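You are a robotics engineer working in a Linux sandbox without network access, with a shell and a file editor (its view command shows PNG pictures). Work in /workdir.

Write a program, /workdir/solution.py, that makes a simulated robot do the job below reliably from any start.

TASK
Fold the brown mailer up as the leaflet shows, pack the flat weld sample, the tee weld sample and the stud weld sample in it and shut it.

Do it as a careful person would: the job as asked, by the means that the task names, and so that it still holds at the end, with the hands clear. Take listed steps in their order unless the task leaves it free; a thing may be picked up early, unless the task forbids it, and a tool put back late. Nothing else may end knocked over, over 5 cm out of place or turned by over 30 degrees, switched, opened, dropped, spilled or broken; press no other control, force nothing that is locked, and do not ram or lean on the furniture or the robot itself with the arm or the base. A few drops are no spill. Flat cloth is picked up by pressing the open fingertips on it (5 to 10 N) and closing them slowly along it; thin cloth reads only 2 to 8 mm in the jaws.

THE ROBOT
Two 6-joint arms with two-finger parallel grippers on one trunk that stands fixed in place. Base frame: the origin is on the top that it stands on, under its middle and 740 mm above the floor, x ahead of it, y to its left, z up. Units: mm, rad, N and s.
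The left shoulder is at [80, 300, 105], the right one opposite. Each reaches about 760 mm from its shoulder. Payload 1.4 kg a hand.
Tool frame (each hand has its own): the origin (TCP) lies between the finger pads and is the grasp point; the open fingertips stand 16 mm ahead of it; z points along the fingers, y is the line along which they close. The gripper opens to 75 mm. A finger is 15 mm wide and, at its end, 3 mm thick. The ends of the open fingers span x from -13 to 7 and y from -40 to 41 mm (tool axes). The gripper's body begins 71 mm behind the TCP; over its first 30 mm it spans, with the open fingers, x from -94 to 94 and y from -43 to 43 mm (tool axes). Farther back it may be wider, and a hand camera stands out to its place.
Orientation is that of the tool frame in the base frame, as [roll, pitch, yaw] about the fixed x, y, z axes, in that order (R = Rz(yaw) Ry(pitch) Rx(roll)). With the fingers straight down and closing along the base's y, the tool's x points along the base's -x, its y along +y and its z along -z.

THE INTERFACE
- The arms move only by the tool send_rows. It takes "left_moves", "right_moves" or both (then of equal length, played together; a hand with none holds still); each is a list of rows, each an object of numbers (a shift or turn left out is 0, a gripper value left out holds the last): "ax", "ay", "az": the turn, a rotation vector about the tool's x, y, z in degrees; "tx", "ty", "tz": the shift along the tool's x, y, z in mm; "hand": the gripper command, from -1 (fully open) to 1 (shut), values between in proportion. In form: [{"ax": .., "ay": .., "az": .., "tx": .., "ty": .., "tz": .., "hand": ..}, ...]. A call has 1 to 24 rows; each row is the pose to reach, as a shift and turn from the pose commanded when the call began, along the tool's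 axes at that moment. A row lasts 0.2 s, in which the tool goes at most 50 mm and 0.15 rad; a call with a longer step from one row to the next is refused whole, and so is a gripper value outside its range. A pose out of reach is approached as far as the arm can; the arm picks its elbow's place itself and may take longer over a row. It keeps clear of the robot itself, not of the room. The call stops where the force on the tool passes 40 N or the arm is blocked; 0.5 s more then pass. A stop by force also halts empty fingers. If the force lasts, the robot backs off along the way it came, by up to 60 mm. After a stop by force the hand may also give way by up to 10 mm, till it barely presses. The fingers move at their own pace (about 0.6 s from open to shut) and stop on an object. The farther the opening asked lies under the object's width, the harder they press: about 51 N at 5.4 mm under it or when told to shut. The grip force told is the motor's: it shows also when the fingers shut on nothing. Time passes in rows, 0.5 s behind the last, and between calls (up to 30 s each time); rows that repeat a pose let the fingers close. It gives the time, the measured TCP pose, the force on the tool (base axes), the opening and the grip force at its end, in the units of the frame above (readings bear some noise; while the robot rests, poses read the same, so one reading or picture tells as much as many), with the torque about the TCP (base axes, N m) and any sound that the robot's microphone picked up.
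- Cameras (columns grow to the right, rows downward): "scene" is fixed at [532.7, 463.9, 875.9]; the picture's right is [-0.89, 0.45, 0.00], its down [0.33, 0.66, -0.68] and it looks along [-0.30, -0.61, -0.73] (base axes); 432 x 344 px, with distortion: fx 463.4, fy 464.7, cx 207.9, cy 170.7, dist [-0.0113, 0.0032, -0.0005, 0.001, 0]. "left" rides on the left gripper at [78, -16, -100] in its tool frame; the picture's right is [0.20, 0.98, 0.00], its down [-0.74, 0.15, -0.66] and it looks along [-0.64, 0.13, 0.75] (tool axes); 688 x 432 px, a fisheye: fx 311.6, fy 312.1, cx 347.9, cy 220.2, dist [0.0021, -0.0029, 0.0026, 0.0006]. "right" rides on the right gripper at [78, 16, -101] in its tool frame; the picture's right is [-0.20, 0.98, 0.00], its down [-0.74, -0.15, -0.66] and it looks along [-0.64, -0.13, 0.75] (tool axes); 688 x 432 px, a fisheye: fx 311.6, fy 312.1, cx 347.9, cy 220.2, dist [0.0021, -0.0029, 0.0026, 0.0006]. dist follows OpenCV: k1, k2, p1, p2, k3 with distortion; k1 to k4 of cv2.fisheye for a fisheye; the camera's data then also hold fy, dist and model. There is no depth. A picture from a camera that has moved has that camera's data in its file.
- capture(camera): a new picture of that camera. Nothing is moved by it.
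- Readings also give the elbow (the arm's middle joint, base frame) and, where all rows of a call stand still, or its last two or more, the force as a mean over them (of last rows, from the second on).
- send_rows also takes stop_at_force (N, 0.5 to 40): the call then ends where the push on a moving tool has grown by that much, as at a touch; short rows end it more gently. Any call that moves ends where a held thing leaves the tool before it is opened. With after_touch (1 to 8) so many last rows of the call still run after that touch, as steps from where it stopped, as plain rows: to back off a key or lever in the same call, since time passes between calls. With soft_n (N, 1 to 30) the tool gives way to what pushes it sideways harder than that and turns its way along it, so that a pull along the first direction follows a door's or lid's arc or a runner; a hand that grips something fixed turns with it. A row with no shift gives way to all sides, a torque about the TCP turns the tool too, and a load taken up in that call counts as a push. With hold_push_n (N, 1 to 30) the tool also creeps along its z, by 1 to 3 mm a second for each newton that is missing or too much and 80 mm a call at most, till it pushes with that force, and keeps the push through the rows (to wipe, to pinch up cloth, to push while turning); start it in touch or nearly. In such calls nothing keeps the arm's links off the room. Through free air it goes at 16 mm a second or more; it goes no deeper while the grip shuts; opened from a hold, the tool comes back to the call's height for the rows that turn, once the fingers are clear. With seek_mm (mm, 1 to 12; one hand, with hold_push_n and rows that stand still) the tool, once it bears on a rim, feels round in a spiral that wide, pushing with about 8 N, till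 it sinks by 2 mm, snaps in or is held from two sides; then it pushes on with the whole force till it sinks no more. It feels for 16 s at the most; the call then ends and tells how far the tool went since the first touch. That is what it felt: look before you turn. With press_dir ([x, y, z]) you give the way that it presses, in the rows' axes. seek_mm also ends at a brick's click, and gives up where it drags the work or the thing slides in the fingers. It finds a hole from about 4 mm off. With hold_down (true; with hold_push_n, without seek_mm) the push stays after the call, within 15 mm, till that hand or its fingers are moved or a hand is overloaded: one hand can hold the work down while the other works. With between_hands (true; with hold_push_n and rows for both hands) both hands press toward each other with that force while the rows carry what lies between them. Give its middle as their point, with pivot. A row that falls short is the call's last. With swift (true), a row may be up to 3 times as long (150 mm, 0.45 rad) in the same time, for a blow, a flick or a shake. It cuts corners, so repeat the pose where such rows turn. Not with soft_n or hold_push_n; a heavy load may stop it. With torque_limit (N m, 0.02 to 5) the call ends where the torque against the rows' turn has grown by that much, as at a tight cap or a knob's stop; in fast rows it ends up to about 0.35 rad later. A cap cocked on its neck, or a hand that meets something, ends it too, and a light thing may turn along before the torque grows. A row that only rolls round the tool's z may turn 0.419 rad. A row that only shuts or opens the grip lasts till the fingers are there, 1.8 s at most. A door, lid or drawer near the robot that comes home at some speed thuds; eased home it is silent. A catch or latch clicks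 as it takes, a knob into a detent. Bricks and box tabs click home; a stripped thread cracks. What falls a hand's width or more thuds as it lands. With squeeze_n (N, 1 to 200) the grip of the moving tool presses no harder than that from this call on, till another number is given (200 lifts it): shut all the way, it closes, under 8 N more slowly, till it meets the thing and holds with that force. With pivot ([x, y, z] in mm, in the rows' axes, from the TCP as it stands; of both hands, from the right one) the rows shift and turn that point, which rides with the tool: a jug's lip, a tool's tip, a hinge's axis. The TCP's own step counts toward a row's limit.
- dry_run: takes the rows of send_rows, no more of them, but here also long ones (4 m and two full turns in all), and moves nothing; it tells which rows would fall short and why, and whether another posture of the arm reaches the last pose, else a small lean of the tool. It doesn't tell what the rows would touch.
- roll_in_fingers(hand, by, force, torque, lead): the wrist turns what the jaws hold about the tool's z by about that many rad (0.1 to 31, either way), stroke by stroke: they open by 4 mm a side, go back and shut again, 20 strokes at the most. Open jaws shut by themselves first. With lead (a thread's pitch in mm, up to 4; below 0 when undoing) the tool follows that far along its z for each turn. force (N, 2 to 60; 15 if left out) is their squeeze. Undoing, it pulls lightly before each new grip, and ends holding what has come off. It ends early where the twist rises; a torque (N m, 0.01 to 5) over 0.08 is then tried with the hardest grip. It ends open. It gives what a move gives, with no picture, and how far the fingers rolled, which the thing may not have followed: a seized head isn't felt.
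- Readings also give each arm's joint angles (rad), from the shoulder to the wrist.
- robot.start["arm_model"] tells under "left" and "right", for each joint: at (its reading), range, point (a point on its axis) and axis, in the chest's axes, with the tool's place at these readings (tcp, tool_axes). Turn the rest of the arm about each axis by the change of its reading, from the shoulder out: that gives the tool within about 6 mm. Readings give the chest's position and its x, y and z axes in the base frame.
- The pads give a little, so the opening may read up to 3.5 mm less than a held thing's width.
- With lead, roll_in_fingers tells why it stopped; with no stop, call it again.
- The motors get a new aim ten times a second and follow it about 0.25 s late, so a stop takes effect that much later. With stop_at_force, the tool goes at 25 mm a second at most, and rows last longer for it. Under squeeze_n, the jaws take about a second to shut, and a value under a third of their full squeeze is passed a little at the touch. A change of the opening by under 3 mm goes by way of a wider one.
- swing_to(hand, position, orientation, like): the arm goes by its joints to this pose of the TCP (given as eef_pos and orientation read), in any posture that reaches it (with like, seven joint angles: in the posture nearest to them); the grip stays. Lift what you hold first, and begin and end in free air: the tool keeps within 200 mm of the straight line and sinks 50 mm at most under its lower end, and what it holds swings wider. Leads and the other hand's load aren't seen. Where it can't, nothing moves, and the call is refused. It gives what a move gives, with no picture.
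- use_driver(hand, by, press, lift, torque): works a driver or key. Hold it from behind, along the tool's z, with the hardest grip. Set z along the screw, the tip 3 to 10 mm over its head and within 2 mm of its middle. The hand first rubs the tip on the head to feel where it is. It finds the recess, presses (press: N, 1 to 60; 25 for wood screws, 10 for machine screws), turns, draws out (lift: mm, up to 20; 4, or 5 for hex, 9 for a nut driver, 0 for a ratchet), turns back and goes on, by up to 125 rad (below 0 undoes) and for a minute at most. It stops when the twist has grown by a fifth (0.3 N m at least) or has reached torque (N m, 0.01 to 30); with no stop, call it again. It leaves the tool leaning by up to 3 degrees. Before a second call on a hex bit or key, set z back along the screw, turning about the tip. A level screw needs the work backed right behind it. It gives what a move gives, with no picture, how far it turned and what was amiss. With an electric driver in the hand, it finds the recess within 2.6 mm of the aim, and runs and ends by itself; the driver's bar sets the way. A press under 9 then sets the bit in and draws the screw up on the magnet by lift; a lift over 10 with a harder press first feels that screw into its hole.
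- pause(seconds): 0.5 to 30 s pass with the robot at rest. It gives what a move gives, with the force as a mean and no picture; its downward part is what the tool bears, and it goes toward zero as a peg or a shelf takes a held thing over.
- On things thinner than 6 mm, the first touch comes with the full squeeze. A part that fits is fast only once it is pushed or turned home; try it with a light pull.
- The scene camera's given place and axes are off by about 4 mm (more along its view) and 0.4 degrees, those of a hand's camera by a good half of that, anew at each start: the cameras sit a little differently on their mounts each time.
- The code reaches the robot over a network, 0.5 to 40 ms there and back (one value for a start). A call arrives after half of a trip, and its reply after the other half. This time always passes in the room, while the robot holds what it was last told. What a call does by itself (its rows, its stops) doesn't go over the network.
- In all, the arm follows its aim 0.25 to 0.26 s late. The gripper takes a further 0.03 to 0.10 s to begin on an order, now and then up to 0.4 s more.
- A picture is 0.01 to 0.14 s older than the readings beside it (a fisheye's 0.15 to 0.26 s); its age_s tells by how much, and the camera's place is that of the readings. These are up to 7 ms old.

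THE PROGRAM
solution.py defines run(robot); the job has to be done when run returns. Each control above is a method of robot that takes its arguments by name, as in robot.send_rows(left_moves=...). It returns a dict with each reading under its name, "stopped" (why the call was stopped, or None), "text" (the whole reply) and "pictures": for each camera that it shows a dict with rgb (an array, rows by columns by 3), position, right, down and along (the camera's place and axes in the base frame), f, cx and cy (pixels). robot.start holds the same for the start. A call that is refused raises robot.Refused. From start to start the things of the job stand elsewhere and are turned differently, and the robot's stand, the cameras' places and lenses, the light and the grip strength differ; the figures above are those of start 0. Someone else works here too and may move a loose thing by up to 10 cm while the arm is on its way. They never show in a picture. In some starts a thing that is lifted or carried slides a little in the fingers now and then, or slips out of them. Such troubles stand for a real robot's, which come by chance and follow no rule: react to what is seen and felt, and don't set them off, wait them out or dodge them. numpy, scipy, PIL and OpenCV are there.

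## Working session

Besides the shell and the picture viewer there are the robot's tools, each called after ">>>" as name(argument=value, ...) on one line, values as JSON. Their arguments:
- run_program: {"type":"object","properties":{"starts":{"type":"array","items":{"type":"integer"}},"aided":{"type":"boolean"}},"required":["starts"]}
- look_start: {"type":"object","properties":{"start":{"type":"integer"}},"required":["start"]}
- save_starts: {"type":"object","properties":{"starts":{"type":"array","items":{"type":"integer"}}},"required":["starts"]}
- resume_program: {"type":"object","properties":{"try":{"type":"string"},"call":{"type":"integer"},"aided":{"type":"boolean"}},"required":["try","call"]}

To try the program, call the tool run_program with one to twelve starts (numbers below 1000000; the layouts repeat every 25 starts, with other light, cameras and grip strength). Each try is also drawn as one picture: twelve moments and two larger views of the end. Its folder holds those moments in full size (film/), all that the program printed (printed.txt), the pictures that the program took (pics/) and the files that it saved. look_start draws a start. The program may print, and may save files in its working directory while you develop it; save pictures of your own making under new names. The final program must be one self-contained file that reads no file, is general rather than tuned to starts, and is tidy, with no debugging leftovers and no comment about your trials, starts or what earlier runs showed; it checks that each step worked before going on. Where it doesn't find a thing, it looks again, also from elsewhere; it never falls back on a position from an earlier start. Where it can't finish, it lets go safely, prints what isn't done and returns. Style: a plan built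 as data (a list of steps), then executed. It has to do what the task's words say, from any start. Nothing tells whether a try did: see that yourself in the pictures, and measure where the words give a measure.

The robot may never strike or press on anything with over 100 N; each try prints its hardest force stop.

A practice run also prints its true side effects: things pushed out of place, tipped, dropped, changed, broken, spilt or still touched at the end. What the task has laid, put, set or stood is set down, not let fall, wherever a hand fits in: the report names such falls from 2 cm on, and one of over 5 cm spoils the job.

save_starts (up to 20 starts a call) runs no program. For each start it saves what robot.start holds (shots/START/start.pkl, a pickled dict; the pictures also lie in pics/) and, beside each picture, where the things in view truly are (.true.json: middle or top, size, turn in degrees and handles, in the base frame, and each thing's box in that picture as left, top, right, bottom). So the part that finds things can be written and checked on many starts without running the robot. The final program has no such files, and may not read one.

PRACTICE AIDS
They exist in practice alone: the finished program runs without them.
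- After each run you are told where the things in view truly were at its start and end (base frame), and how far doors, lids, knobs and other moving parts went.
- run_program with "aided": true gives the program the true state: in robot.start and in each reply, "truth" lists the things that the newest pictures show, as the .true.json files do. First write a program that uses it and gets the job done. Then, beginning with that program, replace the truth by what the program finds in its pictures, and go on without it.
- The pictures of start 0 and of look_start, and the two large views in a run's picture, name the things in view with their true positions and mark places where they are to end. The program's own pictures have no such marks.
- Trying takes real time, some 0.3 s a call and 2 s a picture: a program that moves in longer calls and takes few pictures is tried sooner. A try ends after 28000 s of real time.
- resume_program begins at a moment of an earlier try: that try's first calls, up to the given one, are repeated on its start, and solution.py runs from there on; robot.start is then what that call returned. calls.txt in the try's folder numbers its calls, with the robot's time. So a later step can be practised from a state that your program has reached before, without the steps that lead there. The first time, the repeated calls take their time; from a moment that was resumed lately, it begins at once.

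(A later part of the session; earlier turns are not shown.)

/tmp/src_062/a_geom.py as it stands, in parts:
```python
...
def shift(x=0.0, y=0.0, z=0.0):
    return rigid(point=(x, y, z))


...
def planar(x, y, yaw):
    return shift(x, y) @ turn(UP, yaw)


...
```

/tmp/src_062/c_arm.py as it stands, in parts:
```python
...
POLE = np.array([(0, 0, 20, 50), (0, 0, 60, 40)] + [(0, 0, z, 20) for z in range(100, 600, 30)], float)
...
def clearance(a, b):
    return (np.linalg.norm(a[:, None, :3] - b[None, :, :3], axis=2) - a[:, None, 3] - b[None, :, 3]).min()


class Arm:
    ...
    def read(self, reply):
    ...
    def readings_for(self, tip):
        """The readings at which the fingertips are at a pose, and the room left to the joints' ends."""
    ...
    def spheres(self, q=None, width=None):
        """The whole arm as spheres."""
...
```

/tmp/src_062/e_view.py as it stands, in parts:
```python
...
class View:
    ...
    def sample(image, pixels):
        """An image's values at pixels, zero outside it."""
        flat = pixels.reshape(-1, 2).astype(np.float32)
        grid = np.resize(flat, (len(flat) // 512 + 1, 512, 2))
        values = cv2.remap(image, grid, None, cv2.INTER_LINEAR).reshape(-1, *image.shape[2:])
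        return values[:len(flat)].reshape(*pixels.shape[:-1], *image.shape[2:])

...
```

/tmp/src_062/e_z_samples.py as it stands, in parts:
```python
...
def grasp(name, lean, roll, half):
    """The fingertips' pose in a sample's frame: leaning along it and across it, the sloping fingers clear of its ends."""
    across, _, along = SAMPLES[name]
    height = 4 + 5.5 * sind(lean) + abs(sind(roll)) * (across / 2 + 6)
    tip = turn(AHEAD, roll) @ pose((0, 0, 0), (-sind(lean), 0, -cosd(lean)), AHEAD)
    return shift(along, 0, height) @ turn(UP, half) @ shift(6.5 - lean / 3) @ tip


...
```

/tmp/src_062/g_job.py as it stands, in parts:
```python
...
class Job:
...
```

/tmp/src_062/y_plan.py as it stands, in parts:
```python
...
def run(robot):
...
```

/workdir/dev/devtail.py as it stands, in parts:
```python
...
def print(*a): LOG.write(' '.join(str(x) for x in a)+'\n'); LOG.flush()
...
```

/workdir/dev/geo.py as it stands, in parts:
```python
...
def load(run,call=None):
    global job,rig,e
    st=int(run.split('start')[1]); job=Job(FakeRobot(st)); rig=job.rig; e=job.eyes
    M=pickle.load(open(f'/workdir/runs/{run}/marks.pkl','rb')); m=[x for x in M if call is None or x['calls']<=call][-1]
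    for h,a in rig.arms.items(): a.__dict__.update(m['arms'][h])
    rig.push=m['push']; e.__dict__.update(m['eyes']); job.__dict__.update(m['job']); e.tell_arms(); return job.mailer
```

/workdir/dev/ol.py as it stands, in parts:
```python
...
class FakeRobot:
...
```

```bash
cd /workdir && cat >> dev/ol.py <<'E'
def marks(run):
    with open(glob.glob(f'/workdir/runs/{run}*')[0]+'/marks.pkl','rb') as f:
        while f.peek(1):
            m=pickle.load(f); m['eyes']['table']=m['eyes']['table'].astype(float); yield m
def jobat(run,call):
    st=int(run.split('start')[1]); job=Job(FakeRobot(st)); m=[m for m in marks(run) if m['calls']<=call][-1]
    for h,a in job.rig.arms.items(): a.__dict__.update(m['arms'][h])
    job.eyes.__dict__.update(m['eyes']); job.rig.mailer=job.mailer; return job
E
cat > /tmp/g3.py <<'E'
exec(open('/workdir/dev/ol.py').read())
job=jobat('062_start11',148); rig=job.rig; a=rig.arms['left']
print(job.eyes.sample('stud'))
place=planar(-3,146,-93)
for lean, roll, half in product((0, 12, 25, 38), (0, 8, -8, 16, -16), (0, 180)):
    tip=place@grasp('stud',lean,roll,half); out=[]
    for t in (tip,tip@shift(z=-70),shift(z=45)@tip):
        q,room=a.readings_for(t); sp=a.spheres(q,47)
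        d=np.linalg.norm(sp[:,None,:3]-POLE[None,:,:3],axis=2)-sp[:,None,3]-POLE[None,:,3]
        out.append('j%d p%d(%d) s%d r%d'%(100*room+4,d.min(),d.min(1).argmin()-len(sp),clearance(sp[:-13], sp[-5:]) - 15,80 + min(x - radius + 0.35 * z for x, _, z, radius in sp[:-2])))
    print(lean,roll,half,' | '.join(out))
E
python3 /tmp/g3.py
```

```text
None
0 0 0 j-1211 p38(-50) s-23 r28 | j-1232 p39(-50) s-4 r52 | j-1224 p40(-50) s-18 r44
0 0 180 j53 p-14(-14) s0 r45 | j33 p-13(-14) s27 r70 | j43 p-12(-14) s17 r61
0 8 0 j-531 p32(-50) s-17 r18 | j-301 p32(-50) s9 r36 | j-544 p33(-50) s-8 r33
0 8 180 j53 p-27(-14) s-10 r54 | j33 p-21(-14) s15 r88 | j44 p-24(-14) s11 r70
0 -8 0 j-1879 p46(-50) s-27 r30 | j-2176 p50(-50) s-16 r58 | j-1893 p47(-50) s-27 r45
0 -8 180 j53 p16(-14) s10 r31 | j29 p28(-14) s41 r46 | j40 p16(-14) s26 r47
0 16 0 j-35 p30(-50) s-9 r0 | j-26 p40(-50) s20 r-1 | j-35 p30(-50) s1 r15
0 16 180 j53 p-5(-14) s-18 r57 | j32 p19(-14) s5 r99 | j44 p-4(-14) s4 r72
0 -16 0 j-2344 p64(-50) s-29 r86 | j-1748 p73(-50) s-8 r121 | j-2325 p69(-50) s-27 r102
0 -16 180 j53 p29(-27) s21 r12 | j24 p38(-27) s56 r11 | j35 p36(-27) s34 r28
12 0 0 j-1885 p26(-50) s-13 r20 | j-2146 p15(-50) s24 r39 | j-1899 p27(-50) s0 r36
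12 0 180 j53 p18(-14) s-12 r50 | j41 p32(-14) s8 r74 | j53 p18(-14) s-1 r66
12 8 0 j-1109 p21(-50) s-4 r7 | j-1136 p12(-50) s37 r20 | j-1122 p20(-50) s10 r22
12 8 180 j51 p9(-14) s-22 r54 | j41 p24(-14) s-3 r88 | j53 p8(-14) s-8 r70
12 -8 0 j-2640 p33(-50) s-21 r23 | j-3471 p50(-50) s17 r127 | j-2654 p34(-50) s-9 r38
12 -8 180 j53 p44(-14) s-2 r36 | j37 p66(-27) s20 r51 | j50 p42(-14) s6 r51
12 16 0 j-313 p16(-50) s4 r-6 | j-134 p17(-50) s47 r0 | j-326 p16(-50) s20 r9
12 16 180 j50 p22(-14) s-31 r57 | j39 p52(-14) s-16 r100 | j53 p21(-14) s-14 r73
12 -16 0 j-2687 p40(-50) s-19 r89 | j-2339 p51(-50) s24 r125 | j-2669 p51(-50) s-3 r105
12 -16 180 j53 p51(-27) s7 r12 | j31 p67(-27) s34 r8 | j44 p52(-27) s14 r28
25 0 0 j-2660 p7(-50) s4 r6 | j-3088 p-6(-50) s51 r22 | j-2672 p18(-50) s21 r22
25 0 180 j39 p61(-14) s-12 r49 | j46 p93(-14) s-13 r73 | j53 p61(-14) s-17 r65
25 8 0 j-1784 p0(-50) s14 r-4 | j-2003 p-4(-50) s59 r5 | j-1797 p11(-50) s31 r11
25 8 180 j37 p53(-14) s-20 r54 | j47 p82(-14) s-22 r86 | j53 p53(-14) s-23 r70
25 -8 0 j-3505 p16(-50) s-4 r13 | j-4090 p27(-50) s42 r127 | j-3518 p27(-50) s12 r28
25 -8 180 j44 p72(-44) s-5 r36 | j41 p101(-27) s-2 r51 | j53 p74(-27) s-11 r52
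25 16 0 j-882 p-5(-50) s24 r-15 | j-916 p4(-50) s62 r-12 | j-893 p4(-50) s37 r0
25 16 180 j35 p59(-14) s-26 r57 | j44 p101(-14) s-33 r97 | j53 p60(-14) s-28 r72
25 -16 0 j-3045 p14(-50) s2 r91 | j-2875 p31(-50) s47 r124 | j-3028 p31(-50) s18 r107
25 -16 180 j49 p72(-27) s1 r12 | j35 p103(-27) s10 r2 | j53 p73(-27) s-4 r28
38 0 0 j-3470 p-7(-50) s25 r-6 | j-3970 p-19(-50) s65 r7 | j-3482 p12(-50) s36 r9
38 0 180 j25 p84(-25) s-6 r47 | j-1825 p162(-25) s-33 r53 | j43 p89(-25) s-22 r62
38 8 0 j-2498 p-15(-50) s36 r-14 | j-2819 p-11(-50) s67 r-6 | j-2510 p5(-50) s43 r1
38 8 180 j23 p83(-25) s-12 r54 | j-1696 p161(-25) s-37 r86 | j41 p88(-25) s-25 r69
38 -8 0 j-4404 p2(-50) s15 r2 | j-4584 p13(-50) s57 r122 | j-4416 p20(-50) s31 r18
38 -8 180 j30 p84(-25) s0 r35 | j-1954 p165(-25) s-35 r21 | j47 p90(-25) s-18 r51
38 16 0 j-1494 p-23(-50) s45 r-22 | j-1659 p0(-50) s71 r-20 | j-1504 p-1(-50) s43 r-6
38 16 180 j21 p84(-25) s-17 r57 | j33 p133(-25) s-36 r77 | j39 p88(-25) s-27 r72
38 -16 0 j-3370 p-7(-50) s28 r91 | j-3301 p15(-50) s59 r119 | j-3356 p7(-50) s33 r107
38 -16 180 j35 p84(-25) s5 r10 | j-2080 p167(-25) s-32 r-10 | j52 p92(-25) s-15 r26
```

```bash
cd /workdir; wc -l src/*.py; cat src/a_geom.py src/b_box.py src/c_arm.py
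```

```text
    93 src/a_geom.py
    92 src/b_box.py
   146 src/c_arm.py
   223 src/d_rig.py
    71 src/e_view.py
   106 src/e_z_samples.py
   475 src/f_eyes.py
   564 src/g_job.py
   160 src/h_pack.py
   119 src/i_shut.py
    56 src/y_plan.py
  2105 total
"""Fold a roll-end mailer, pack three weld samples in it and shut it."""
import re
from contextlib import suppress
from copy import copy
from functools import cached_property
from itertools import chain, product
from types import SimpleNamespace

import cv2
import numpy as np
from scipy.ndimage import maximum_filter1d
from scipy.sparse.csgraph import dijkstra
from scipy.spatial import ConvexHull
from scipy.spatial.transform import Rotation

AHEAD, ALONG, UP = np.eye(3)
HANDS = ("left", "right")


class Trouble(Exception):
    """A step did not work."""


# ---------------------------------------------------------------- geometry

def sind(a):
    return np.sin(np.radians(a))


def cosd(a):
    return np.cos(np.radians(a))


def unit(v):
    v = np.asarray(v, float)
    return v / np.linalg.norm(v)


def rotation(vector):
    return cv2.Rodrigues(np.asarray(vector, float))[0]


def turn_of(matrix):
    return Rotation.from_matrix(matrix).as_rotvec()


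def rigid(matrix=np.eye(3), point=(0, 0, 0)):
    out = np.eye(4)
    out[:3, :3], out[:3, 3] = matrix, point
    return out


def shift(x=0.0, y=0.0, z=0.0):
    return rigid(point=(x, y, z))


def turn(axis, degrees, about=(0, 0, 0)):
    matrix = rotation(unit(axis) * np.radians(degrees))
    return rigid(matrix, about - matrix @ about)


def pose(point, z, x):
    """The frame at a point with the given z axis and its x axis as near to x as can be."""
    z = unit(z)
    x = unit(x - z * np.dot(x, z))
    return rigid(np.column_stack([x, np.cross(z, x), z]), point)


def planar(x, y, yaw):
    return shift(x, y) @ turn(UP, yaw)


def inverse(frame):
    return rigid(frame[:3, :3].T, -frame[:3, :3].T @ frame[:3, 3])


def apply(frame, points):
    return np.asarray(points, float) @ frame[:3, :3].T + frame[:3, 3]


def between(a, b, part):
    matrix = a[:3, :3] @ rotation(turn_of(a[:3, :3].T @ b[:3, :3]) * part)
    return rigid(matrix, a[:3, 3] + (b[:3, 3] - a[:3, 3]) * part)


def apart(a, b):
    """Distance in mm and angle in degrees between two frames."""
    return np.linalg.norm(a[:3, 3] - b[:3, 3]), np.degrees(np.linalg.norm(turn_of(a[:3, :3].T @ b[:3, :3])))


def wrap(degrees, period=360):
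    return (degrees + period / 2) % period - period / 2


# ---------------------------------------------------------------- the mailer
# Mailer frame: origin under the middle of the floor panel, y toward the lid, z up.

CARD, LID = 3.0, 99.6
OPPOSITE = {"+": "-", "-": "+"}


def mirrored(half):
    return half + [(-x, y) for x, y in reversed(half)]


def make_panels():
    """name: (parent, point on the crease, outward direction, outline), all in the flat blank."""
    ear = [(85, 110.4), (108, 109.2), (133, 95), (133, 59), (129, 54.4), (85, 54.4)]
    panels = {
        "floor": (None, (0, 0), (1, 0), mirrored([(88.2, -51.6), (88.2, 51.5)])),
        "front": ("floor", (0, -51.6), (0, -1), mirrored(
            [(3.5, -104), (8, -107.6), (9.5, -112.8), (86, -112.8), (86, -51.6)])),
        "back": ("floor", (0, 51.5), (0, 1), mirrored([(86, 51.5), (86, 112.4)])),
        "lid": ("back", (0, 112.4), (0, 1), mirrored([(78.5, 112.4), (78.5, 212)])),
        "tuck": ("lid", (0, 212), (0, 1), mirrored(
            [(73.3, 212), (73.3, 248), (70.6, 258), (63.3, 265.3), (53.3, 268)])),
    }
    for side, sign in (("+", 1), ("-", -1)):
        for name, parent, x, y, outline in (
                ("wing", "lid", 77.1, 171, [(77.1, 115), (92, 119), (104, 127), (118, 141), (129.6, 157),
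                                            (129.4, 186), (82, 205), (77.1, 205)]),
                ("back ear", "back", 85, 82, ear),
                ("front ear", "front", 85, -82, [(x, -y) for x, y in ear]),
                ("outer", "floor", 88.2, 0, [(88.2, -52.6), (149.3, -52.6), (149.3, 52.6), (88.2, 52.6)]),
                ("top", "outer" + side, 149.3, 0, [(149.3, -50), (156.2, -50), (156.2, 50), (149.3, 50)]),
                ("inner", "top" + side, 156.2, 0, [(156.2, -49.5), (215.5, -46.5), (215.5, -9), (218.5, -8),
                                                   (218.5, 8), (215.5, 9), (215.5, 46.5), (156.2, 49.5)])):
            panels[name + side] = (parent, (sign * x, y), (sign, 0), [(sign * a, b) for a, b in outline])
    return panels


PANELS = make_panels()
HULLS = {name: ConvexHull(panel[3]).equations for name, panel in PANELS.items()}
HINGES = [name for name in PANELS if name != "floor"]
# Crease frames: x away from the crease along the flat panel, y along the crease, z out of the inner face.
CREASE = {name: pose((*point, CARD / 2), UP, np.array([*out, 0.0])) for name, (_, point, out, _) in PANELS.items()}


def fold(degrees):
    """A fold about a crease, in that crease's frame."""
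    c, s = cosd(degrees), sind(degrees)
    return np.array([[c, 0, -s, 0], [0, 1, 0, 0], [s, 0, c, 0], [0, 0, 0, 1]])


def lineage(name):
    """The creases that a panel hangs on."""
    return [] if name == "floor" else [name] + lineage(PANELS[name][0])


class Mailer:
    """Where the mailer lies and how far each crease is folded."""

    def __init__(self, place=(0, 0, 0), angles=None):
        self.place = np.array(place, float)
        self.angles = dict.fromkeys(HINGES, 0.0) | (angles or {})
        self.frame = planar(*self.place)
        self.moved = {"floor": self.frame}
        for name in HINGES:
            self.moved[name] = self.flap(name) @ inverse(CREASE[name])
        self.panels = np.array(list(self.moved.values()))  # from the flat blank to where each panel now is

    def but(self, angles):
        return Mailer(self.place, self.angles | angles)

    def crease(self, name):
        """The crease's frame, fixed to the parent panel."""
        return self.moved[PANELS[name][0]] @ CREASE[name]

    def flap(self, name):
        """The crease's frame, fixed to the panel itself."""
        return self.crease(name) @ fold(self.angles[name])

    def distances(self, spheres, touched=()):
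        """How far spheres (x, y, z, radius) stay from each raised panel that doesn't hang on a touched crease."""
        out = {}
        for name, frame in self.moved.items():
            if name in self.raised and not set(lineage(name)) & set(touched):
                flat = apply(inverse(frame), spheres[:, :3])
                beside = (flat[:, :2] @ HULLS[name][:, :2].T + HULLS[name][:, 2]).max(1).clip(0)
                out[name] = (np.hypot(beside, flat[:, 2] - CARD / 2) - spheres[:, 3]).min() - CARD / 2
        return out

    @cached_property
    def raised(self):
        return {name for name, frame in self.moved.items() if max(PANELS[name][3] @ frame[2, :2]) + frame[2, 3] > 12}

# ---------------------------------------------------------------- the arms
# All hand poses are those of the point between the fingertips, with the tool's axes.

JOINTS = [0, 1, 3, 4, 5, 6]
FINGERTIP = shift(1.5, 0, 16)
HALF_TURN = turn(UP, 180)
STRAIGHT_ELBOW = 0.45
STIFFNESS = np.array([300, 450, 450, 11, 12, 11.0])  # N m / rad, of the joints' servos
FLEX = np.array([0, 0.5, 0, 10, 10, 10]) / 1000  # rad / N m, unseen by the motors
POLE = np.array([(0, 0, 20, 50), (0, 0, 60, 40)] + [(0, 0, z, 20) for z in range(100, 600, 30)], float)


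def hand_spheres(width, side):
    """The hand as spheres (x, y, z, radius) in the tool frame."""
    spheres = [(-80, 0, -102, 15), (10, 4 * side, -118, 8), (35, 8 * side, -113, 8), (58, 12 * side, -108, 8),
               (81, 16 * side, -103, 16)]
    spheres += [(-44, 0, z, 31) for z in (-110, -140, -172)] + [(x, 0, -76, 18) for x in (-5, -42, -78)]
    for sign in (-1, 1):
        spheres += [(x, sign * max(32, width / 2 + 20), -74, 17) for x in (-5, -42, -78)]
        spheres += [(x, sign * (width / 2 + r - 2), z, r) for x, z, r in (
            (4, 13, 3), (-2, 13, 3), (3, 5, 4), (-7, 5, 4), (2, -7, 6), (-15, -7, 6), (0, -24, 9), (-26, -24, 9),
            (-3, -45, 13), (-28, -45, 13), (-50, -50, 11))]
    return np.array(spheres, float)


def clearance(a, b):
    return (np.linalg.norm(a[:, None, :3] - b[None, :, :3], axis=2) - a[:, None, 3] - b[None, :, 3]).min()


class Arm:
    """One arm's kinematics, with the errors of its joints and its footing that the pictures have shown."""

    def __init__(self, start, name):
        model, chest = start["arm_model"][name], np.array(start["chest position"])
        self.name, self.side = name, 1 if name == "right" else -1
        self.home = np.array(model["at"])[JOINTS]
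        self.range = np.array(model["range"])[JOINTS]
        self.range[2, 0] = STRAIGHT_ELBOW
        self.points = np.array(model["point"])[JOINTS] + chest
        self.axes = np.array([unit(axis) for axis in np.array(model["axis"])[JOINTS]])
        u, _, v = np.linalg.svd(np.array(model["tool_axes"]).T)
        self.tool = rigid(u @ v, np.array(model["tcp"]) + chest)
        self.foot = self.points[0] * (1, 1, 0)
        self.offsets, self.footing = np.zeros(6), np.eye(4)
        self.trim, self.load = np.zeros(6), POLE[:0]
        self.joints = self.home
        self.read(start)
        self.commanded, self.goal = self.tcp, self.tip()

    def read(self, reply):
        name = self.name
        self.tcp = rigid(Rotation.from_euler("xyz", reply[name + "_orientation"]).as_matrix(),
                         reply[name + "_eef_pos"])
        self.joints = self.solve(self.tcp, np.array(reply[name + "_joint angles"])[JOINTS])[0]
        self.width = reply[name + "_width"]
        self.gripping = self.width > 1 and reply[name + "_finger_force"] > 3
        self.force = np.array(reply[name + "_contact_force"])

    def chain(self, q):
        """The tool frame, and each joint's point and axis."""
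        matrix, offset, points, axes = np.eye(3), np.zeros(3), [], []
        for point, axis, angle in zip(self.points, self.axes, q - self.home):
            points.append(matrix @ point + offset)
            axes.append(matrix @ axis)
            matrix = matrix @ rotation(axis * angle)
            offset = points[-1] - matrix @ point
        return rigid(matrix, offset) @ self.tool, np.array(points), np.array(axes)

    def solve(self, tcp, q, slack=0.4, stiff=200):
        """Joint angles near q, and up to some slack past their ends, for a tool frame; and the error left."""
        low, high = self.range[:, 0] - slack, self.range[:, 1] + slack
        low[2] = self.range[2, 0]
        for _ in range(60):
            now, points, axes = self.chain(q)
            error = np.r_[tcp[:3, 3] - now[:3, 3], stiff * turn_of(tcp[:3, :3] @ now[:3, :3].T)]
            jacobian = np.vstack([np.cross(axes, now[:3, 3] - points).T, stiff * axes.T])
            free = np.ones(6, bool)
            for _ in range(2):
                step = (jacobian * free).T @ np.linalg.solve(jacobian * free @ jacobian.T + 9 * np.eye(6), error)
                free &= ~((q <= low) & (step < 0) | (q >= high) & (step > 0))
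            if np.abs(step).max() < 1e-4:
                break
            q = np.clip(q + step * min(1, 0.4 / np.abs(step).max()), low, high)
        return q, error

    def within(self, q):
        return np.clip(q, self.range[:, 0] + 0.012, self.range[:, 1] - 0.012)

    def sag(self, q):
        """How far the links' weight bends the joints beyond their readings."""
        tcp, points, axes = self.chain(q)
        masses = ((1.3, points[1:3].mean(0), 2), (1.0, points[2:4].mean(0), 3), (0.45, points[3:5].mean(0), 4),
                  (0.4, points[5], 5), (0.8, apply(tcp, (-35, 0, -80)), 6))
        torque = np.zeros(6)
        for mass, middle, n in masses:
            torque[:n] -= 9.81e-3 * mass * np.cross(axes[:n], middle - points[:n])[:, 2]
        return FLEX * torque

    def tip(self, q=None):
        """Where the fingertips truly are at these readings."""
        q = self.joints if q is None else q
        return self.footing @ self.chain(q + self.offsets + self.sag(q))[0] @ FINGERTIP

    def readings_for(self, tip):
        """The readings at which the fingertips are at a pose, and the room left to the joints' ends."""
        tcp, q = inverse(self.footing) @ tip @ inverse(FINGERTIP), self.home.copy()
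        away = tcp[:3, 3] - 200 * tcp[:3, 2] - self.points[0]
        q[0] = self.axes[0, 2] * np.arctan2(away[1], away[0])
        now, _, axes = self.chain(q)
        q[5] = np.clip(turn_of(tcp[:3, :3] @ now[:3, :3].T) @ axes[5], -2, 2)
        q, error = self.solve(tcp, q)
        q = q - self.offsets - self.sag(q)
        return q, min(*(q - self.range[:, 0]), *(self.range[:, 1] - q), 0.5 - np.linalg.norm(error) / 2)

    def nearest(self, tip, q):
        """Readings near q for a pose, the hand leaning where a joint is at its end; and how far they miss it."""
        bend = self.offsets + self.sag(q)
        true = copy(self)
        true.home, true.tool = self.home - bend, self.tool @ FINGERTIP
        q, error = true.solve(inverse(self.footing) @ tip, self.within(q), -0.012, 15)
        return q, np.linalg.norm(error[:3])

    def aside(self, degrees):
        """A pose in the air, with the arm swung outward by an angle."""
        out = apply(turn(UP, -degrees * self.side), AHEAD)
        return pose(self.foot + 270 * out + 140 * UP, 0.2 * out - UP, -out)

    def lean_for(self, q, point, force):
        """How far the command has to lead the joints for the hand to push with a force at a point."""
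        _, points, axes = self.chain(q)
        return np.cross(axes, point - points) @ force / 1000 / STIFFNESS

    def spheres(self, q=None, width=None):
        """The whole arm as spheres."""
        tcp, points, axes = self.chain((self.joints if q is None else q) + self.offsets)
        tcp, points = self.footing @ tcp, apply(self.footing, points)
        hand = np.vstack([self.load, hand_spheres(self.width if width is None else width, self.side)])
        motor = axes[4] * np.sign((points[4] - points[5]) @ axes[4])
        wrist = points[4] - motor * ((points[4] - points[5]) @ motor)
        links = [(*(wrist + 55 * motor), 34), (*(wrist + 82 * motor), 34), (*points[3], 46),
                 (*((points[3] + wrist + 50 * motor) / 2), 36), (*points[2], 48)]
        links += [(*(points[2] + (points[3] - points[2]) * part), 38) for part in (0.2, 0.4, 0.6, 0.8)]
        links += [(*(points[1] + (points[2] - points[1]) * part), 36) for part in (0.8, 0.6, 0.4, 0.2)]
        links += [(*points[1], 48), (*points[0][:2], 40, 45)]
        return np.vstack([np.c_[apply(tcp, hand[:, :3]), hand[:, 3]], links])
```

```bash
cd /workdir; cat src/d_rig.py
```

```text
# ---------------------------------------------------------------- moving

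ROW_MM, ROW_DEGREES = 42, 7.5
GIVE = 0.12  # mm / N, of the links and pads
NO_PUSH = np.zeros(3)
OVER = 90  # mm, the height at which the fingertips pass over the work


def other(hand):
    return HANDS[hand == "left"]


class Rig:
    """Moves the fingertips to poses in the base frame."""

    def __init__(self, robot):
        self.robot = robot
        self.arms = {hand: Arm(robot.start, hand) for hand in HANDS}
        self.push = dict.fromkeys(HANDS, NO_PUSH)
        self.sounds = []
        self.mailer = Mailer()
        self.random = np.random.default_rng(0)

    def take(self, reply):
        for arm in self.arms.values():
            arm.read(reply)
        self.sounds += re.findall(r"\w+", str(reply.get("heard", "")))
        return reply

    def spheres(self):
        return np.vstack([POLE] + [arm.spheres() for arm in self.arms.values()])

    def send(self, hand, frames, widths=None, **options):
        """Plays tool frames, one a row, with one opening or one for each. Gives why that ended early, or None."""
        arm = self.arms[hand]
        rows = []
        for before, frame, width in zip([arm.commanded] + frames, frames, np.broadcast_to(widths, len(frames))):
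            mm, degrees = apart(before, frame)
            n = int(max(mm / 48, degrees / 8.3)) + 1
            rows += [(between(before, frame, (i + 1) / n), width) for i in range(n)]
        for first in range(0, len(rows), 24):
            moves = []
            for frame, width in rows[first:first + 24]:
                step = inverse(arm.commanded) @ frame
                values = np.r_[step[:3, 3], np.degrees(turn_of(step[:3, :3]))]
                moves.append(dict(zip(("tx", "ty", "tz", "ax", "ay", "az"), values.tolist())))
                if width is not None:
                    moves[-1]["hand"] = float(1 - np.clip(width, 0, 75) / 37.5)
            reply = self.take(self.robot.send_rows(**{hand + "_moves": moves}, **options))
            arm.commanded = frame
            stop = reply["stopped"] or next((str(value) for key, value in reply.items() if "reach" in key), None)
            if reply["stopped"]:
                self.resume(other(hand))
            if stop and "left the tool" in stop and not len(arm.load):
                arm.commanded = arm.tcp
                done = first + int(re.search(r"row (\d+)", stop).group(1)) - 1
                return self.send(hand, *map(list, zip(*rows[done:])), **options)
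            if stop:
                arm.commanded, arm.goal, arm.trim, self.push[hand] = arm.tcp, arm.tip(), np.zeros(6), NO_PUSH
                return stop
        return None

    def resume(self, hand):
        """A stop also ends the other hand's push, so that is taken up again."""
        arm, push = self.arms[hand], self.push[hand]
        arm.commanded, self.push[hand] = arm.tcp, NO_PUSH
        if push.any():
            self.move(hand, [arm.goal], push=push)

    def command(self, hand, tip, push, near):
        """The joint command for the fingertips to be at a pose and push with a force."""
        arm = self.arms[hand]
        q, miss = arm.nearest(shift(*(GIVE * push)) @ tip, near)
        if miss > 15:
            raise Trouble("a pose is out of the %s arm's reach" % hand)
        return arm.within(q + arm.trim + arm.lean_for(q, tip[:3, 3], push))

    def move(self, hand, tips, widths=None, push=NO_PUSH, mm=30, degrees=6, rest=0, **options):
        """Goes in straight lines through poses; the push is reached at the first of them."""
        arm = self.arms[hand]
        rows, q, push = [], arm.joints, np.asarray(push, float)
        for tip, width in zip(tips, np.broadcast_to(widths, len(tips))):
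            distance, angle = apart(arm.goal, tip)
            n = int(max(distance / mm, angle / degrees, np.linalg.norm(push - self.push[hand]) / 7)) + 1
            for part in np.arange(1, n + 1) / n:
                q = self.command(hand, between(arm.goal, tip, part), self.push[hand] * (1 - part) + push * part, q)
                rows.append((arm.chain(q)[0], width))
            arm.goal, self.push[hand] = tip, push
        return self.send(hand, *map(list, zip(*rows, *rows[-1:] * rest)), **options)

    def grip(self, hand, width, squeeze=200):
        """Works the jaws where the hand stands. Gives the opening."""
        arm = self.arms[hand]
        self.send(hand, [arm.commanded] * 2, width, squeeze_n=squeeze)
        return arm.width

    def settle(self, hand, mm=2):
        """Leads the command until the soft joints have the fingertips at their goal."""
        arm = self.arms[hand]
        for _ in range(3):
            error = arm.nearest(arm.goal, arm.joints)[0] - arm.joints
            if max(apart(arm.tip(), arm.tip(arm.joints + error))) < mm:
                break
            arm.trim = np.clip(arm.trim + 0.75 * error, -0.08, 0.08)
            self.move(hand, [arm.goal], push=self.push[hand], rest=1)

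    def rise(self, hand, height, width=None):
        """Straight up till the fingertips have that height."""
        arm = self.arms[hand]
        if self.push[hand].any():
            self.move(hand, [shift(z=8) @ arm.goal])
        arm.trim = np.zeros(6)
        if arm.goal[2, 3] < height - 8:
            self.move(hand, [shift(z=height - arm.goal[2, 3]) @ arm.goal], width)

    def margin(self, hand, q, width, others=POLE, touched=()):
        """The room left in a posture: to other things, the arm's own root, the table, the stand's rear and the mailer."""
        spheres = self.arms[hand].spheres(q, width)
        return min(clearance(spheres, others), clearance(spheres[:-13], spheres[-5:]) - 15,
                   10 + min(z - radius for _, _, z, radius in spheres[:-1] if radius > 14),
                   80 + min(x - radius + 0.35 * z for x, _, z, radius in spheres[:-2]),
                   *self.mailer.distances(spheres, touched).values())

    def route(self, hand, last, over, width):
        """Joint angles, one set a row, on a clear way to a posture that keeps the fingertips above a height."""
        arm = self.arms[hand]
        first = arm.solve(arm.commanded, arm.joints)[0]
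        others = np.vstack([POLE, self.arms[other(hand)].spheres()])
        floor = min(over, arm.tip(first)[2, 3], arm.tip(last)[2, 3])

        ends = [(q, self.margin(hand, q, width, others) - 2) for q in (first, last)]

        def margin(q):
            wanted = min(22, *(room + 30 * np.abs(q - end)[:3].max() for end, room in ends))
            return min(self.margin(hand, q, width, others), arm.tip(q)[2, 3] - floor + 35) - wanted

        def rows(a, b):
            tips = [arm.tip(q) for q in np.linspace(a, b, 5)]
            mm, degrees = 4 * np.max(list(map(apart, tips, tips[1:])), 0)
            return list(np.linspace(a, b, int(max(mm / ROW_MM, degrees / ROW_DEGREES)) + 2)[1:])

        if all(margin(q) > 0 for q in rows(first, last)):
            return rows(first, last)
        along = np.linspace(first, last, 5)
        vias = [arm.nearest(shift(*(unit(arm.tip(q)[:3, 3] * (1, 1, 0) - arm.foot) * out + up * UP))
                            @ arm.tip(q), q)[0] for q in along for out, up in ((-120, 30), (-60, 30), (0, 60), (80, 40))]
        vias += list(arm.within(np.repeat(along, 20, 0) + self.random.normal(0, (0.25, 0.3, 0.35, 0.3, 0.3, 0.3), (100, 6))))
        for enough in (0, -8, -16):
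            nodes = np.array([first, last] + [q for q in vias if margin(q) > enough + 3])
            lengths = np.linalg.norm((nodes[:, None] - nodes) * (1, 1, 1, 0.5, 0.5, 0.3), axis=2) ** 1.2 + 0.1
            clear = set()
            for _ in range(150):
                before, way = dijkstra(lengths, indices=1, return_predecessors=True)[1], [0]
                while before[way[-1]] >= 0:
                    way.append(before[way[-1]])
                if way[-1] != 1:
                    break
                for a, b in zip(way, way[1:]):
                    if (a, b) not in clear and not all(margin(q) > enough for q in rows(nodes[a], nodes[b])):
                        lengths[a, b] = lengths[b, a] = 0
                        break
                    clear.add((a, b))
                else:
                    return [q for a, b in zip(way, way[1:]) for q in rows(nodes[a], nodes[b])]
        raise Trouble("there is no clear way for the %s hand" % hand)

    def travel(self, hand, tip, width=None, over=OVER, push=NO_PUSH):
        """Goes by the joints to a pose, with the fingertips kept above the work on the way."""
        arm = self.arms[hand]
        for extra in (0, 30, 60):
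            self.rise(hand, over + extra)
            arm.trim, self.push[hand] = np.zeros(6), NO_PUSH
            last = arm.nearest(shift(z=max(0, over - tip[2, 3])) @ tip, arm.readings_for(tip)[0])[0]
            way = self.route(hand, last, over + extra, max(arm.width, width or 0))
            arm.goal = arm.tip(last)
            stop = self.send(hand, [arm.chain(q)[0] for q in way], width, squeeze_n=200)
            if not stop or apart(arm.tip(), arm.tip(last))[0] < 25:
                break
        else:
            raise Trouble("the %s hand was stopped on its way: %s" % (hand, stop))
        if apart(arm.goal, tip)[0] > 1 or push.any():
            self.move(hand, [tip], push=push)

    def make_way(self, hand, tips, swept=POLE[:0]):
        """Swings the other arm aside, as far as these poses and further swept spheres need it."""
        arm, idle = self.arms[hand], self.arms[other(hand)]
        needed = [arm.within(arm.readings_for(tip)[0]) for tip in tips]
        needed += [arm.joints + (needed[0] - arm.joints) * part for part in (0.33, 0.67)]
        taken = np.vstack([arm.spheres(q, 75) for q in needed] + [swept])
        if clearance(idle.spheres()[:-5], taken) > 70 or self.push[idle.name].any():
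            return
        for aside in (idle.aside(degrees) for degrees in range(5, 90, 16)):
            if clearance(idle.spheres(idle.readings_for(aside)[0])[:-5], taken) > 80:
                break
        self.travel(idle.name, aside, over=130)

    def wait(self, seconds):
        self.take(self.robot.pause(seconds=seconds))

    def room(self, hand, tips, touched=HINGES, width=20):
        """How well an arm can take these poses: the least margin of its joints (rad / 100) and to obstacles (mm)."""
        arm, least, before = self.arms[hand], np.inf, None
        fixed = np.vstack([POLE, [(*self.arms[other(hand)].points[0][:2], z, 72) for z in (50, 110, 170)]])
        for tip in tips:
            q, room = arm.readings_for(tip)
            if room < -0.3 or before is not None and np.abs(q - before).max() > 2.6:
                return -99
            least, before = min(least, 100 * room + 4, self.margin(hand, q, width, fixed, touched)), q
        return least

    def choose(self, ways, hands=HANDS, touched=HINGES, width=20):
        """From ways, which map keys to poses, the better ones first: a hand, a key and the hand's way round."""
        tried = []
        for key, tips in ways.items():
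            tried += [(self.room(hand, [tip @ flip for tip in tips], touched, width), hand, key, flip)
                      for hand in hands for flip in (np.eye(4), HALF_TURN)]
            room, *best = max(tried, key=lambda option: option[0])
            if room > 12:
                break
        if room < -8:
            raise Trouble("neither arm has room for this step")
        return best
```

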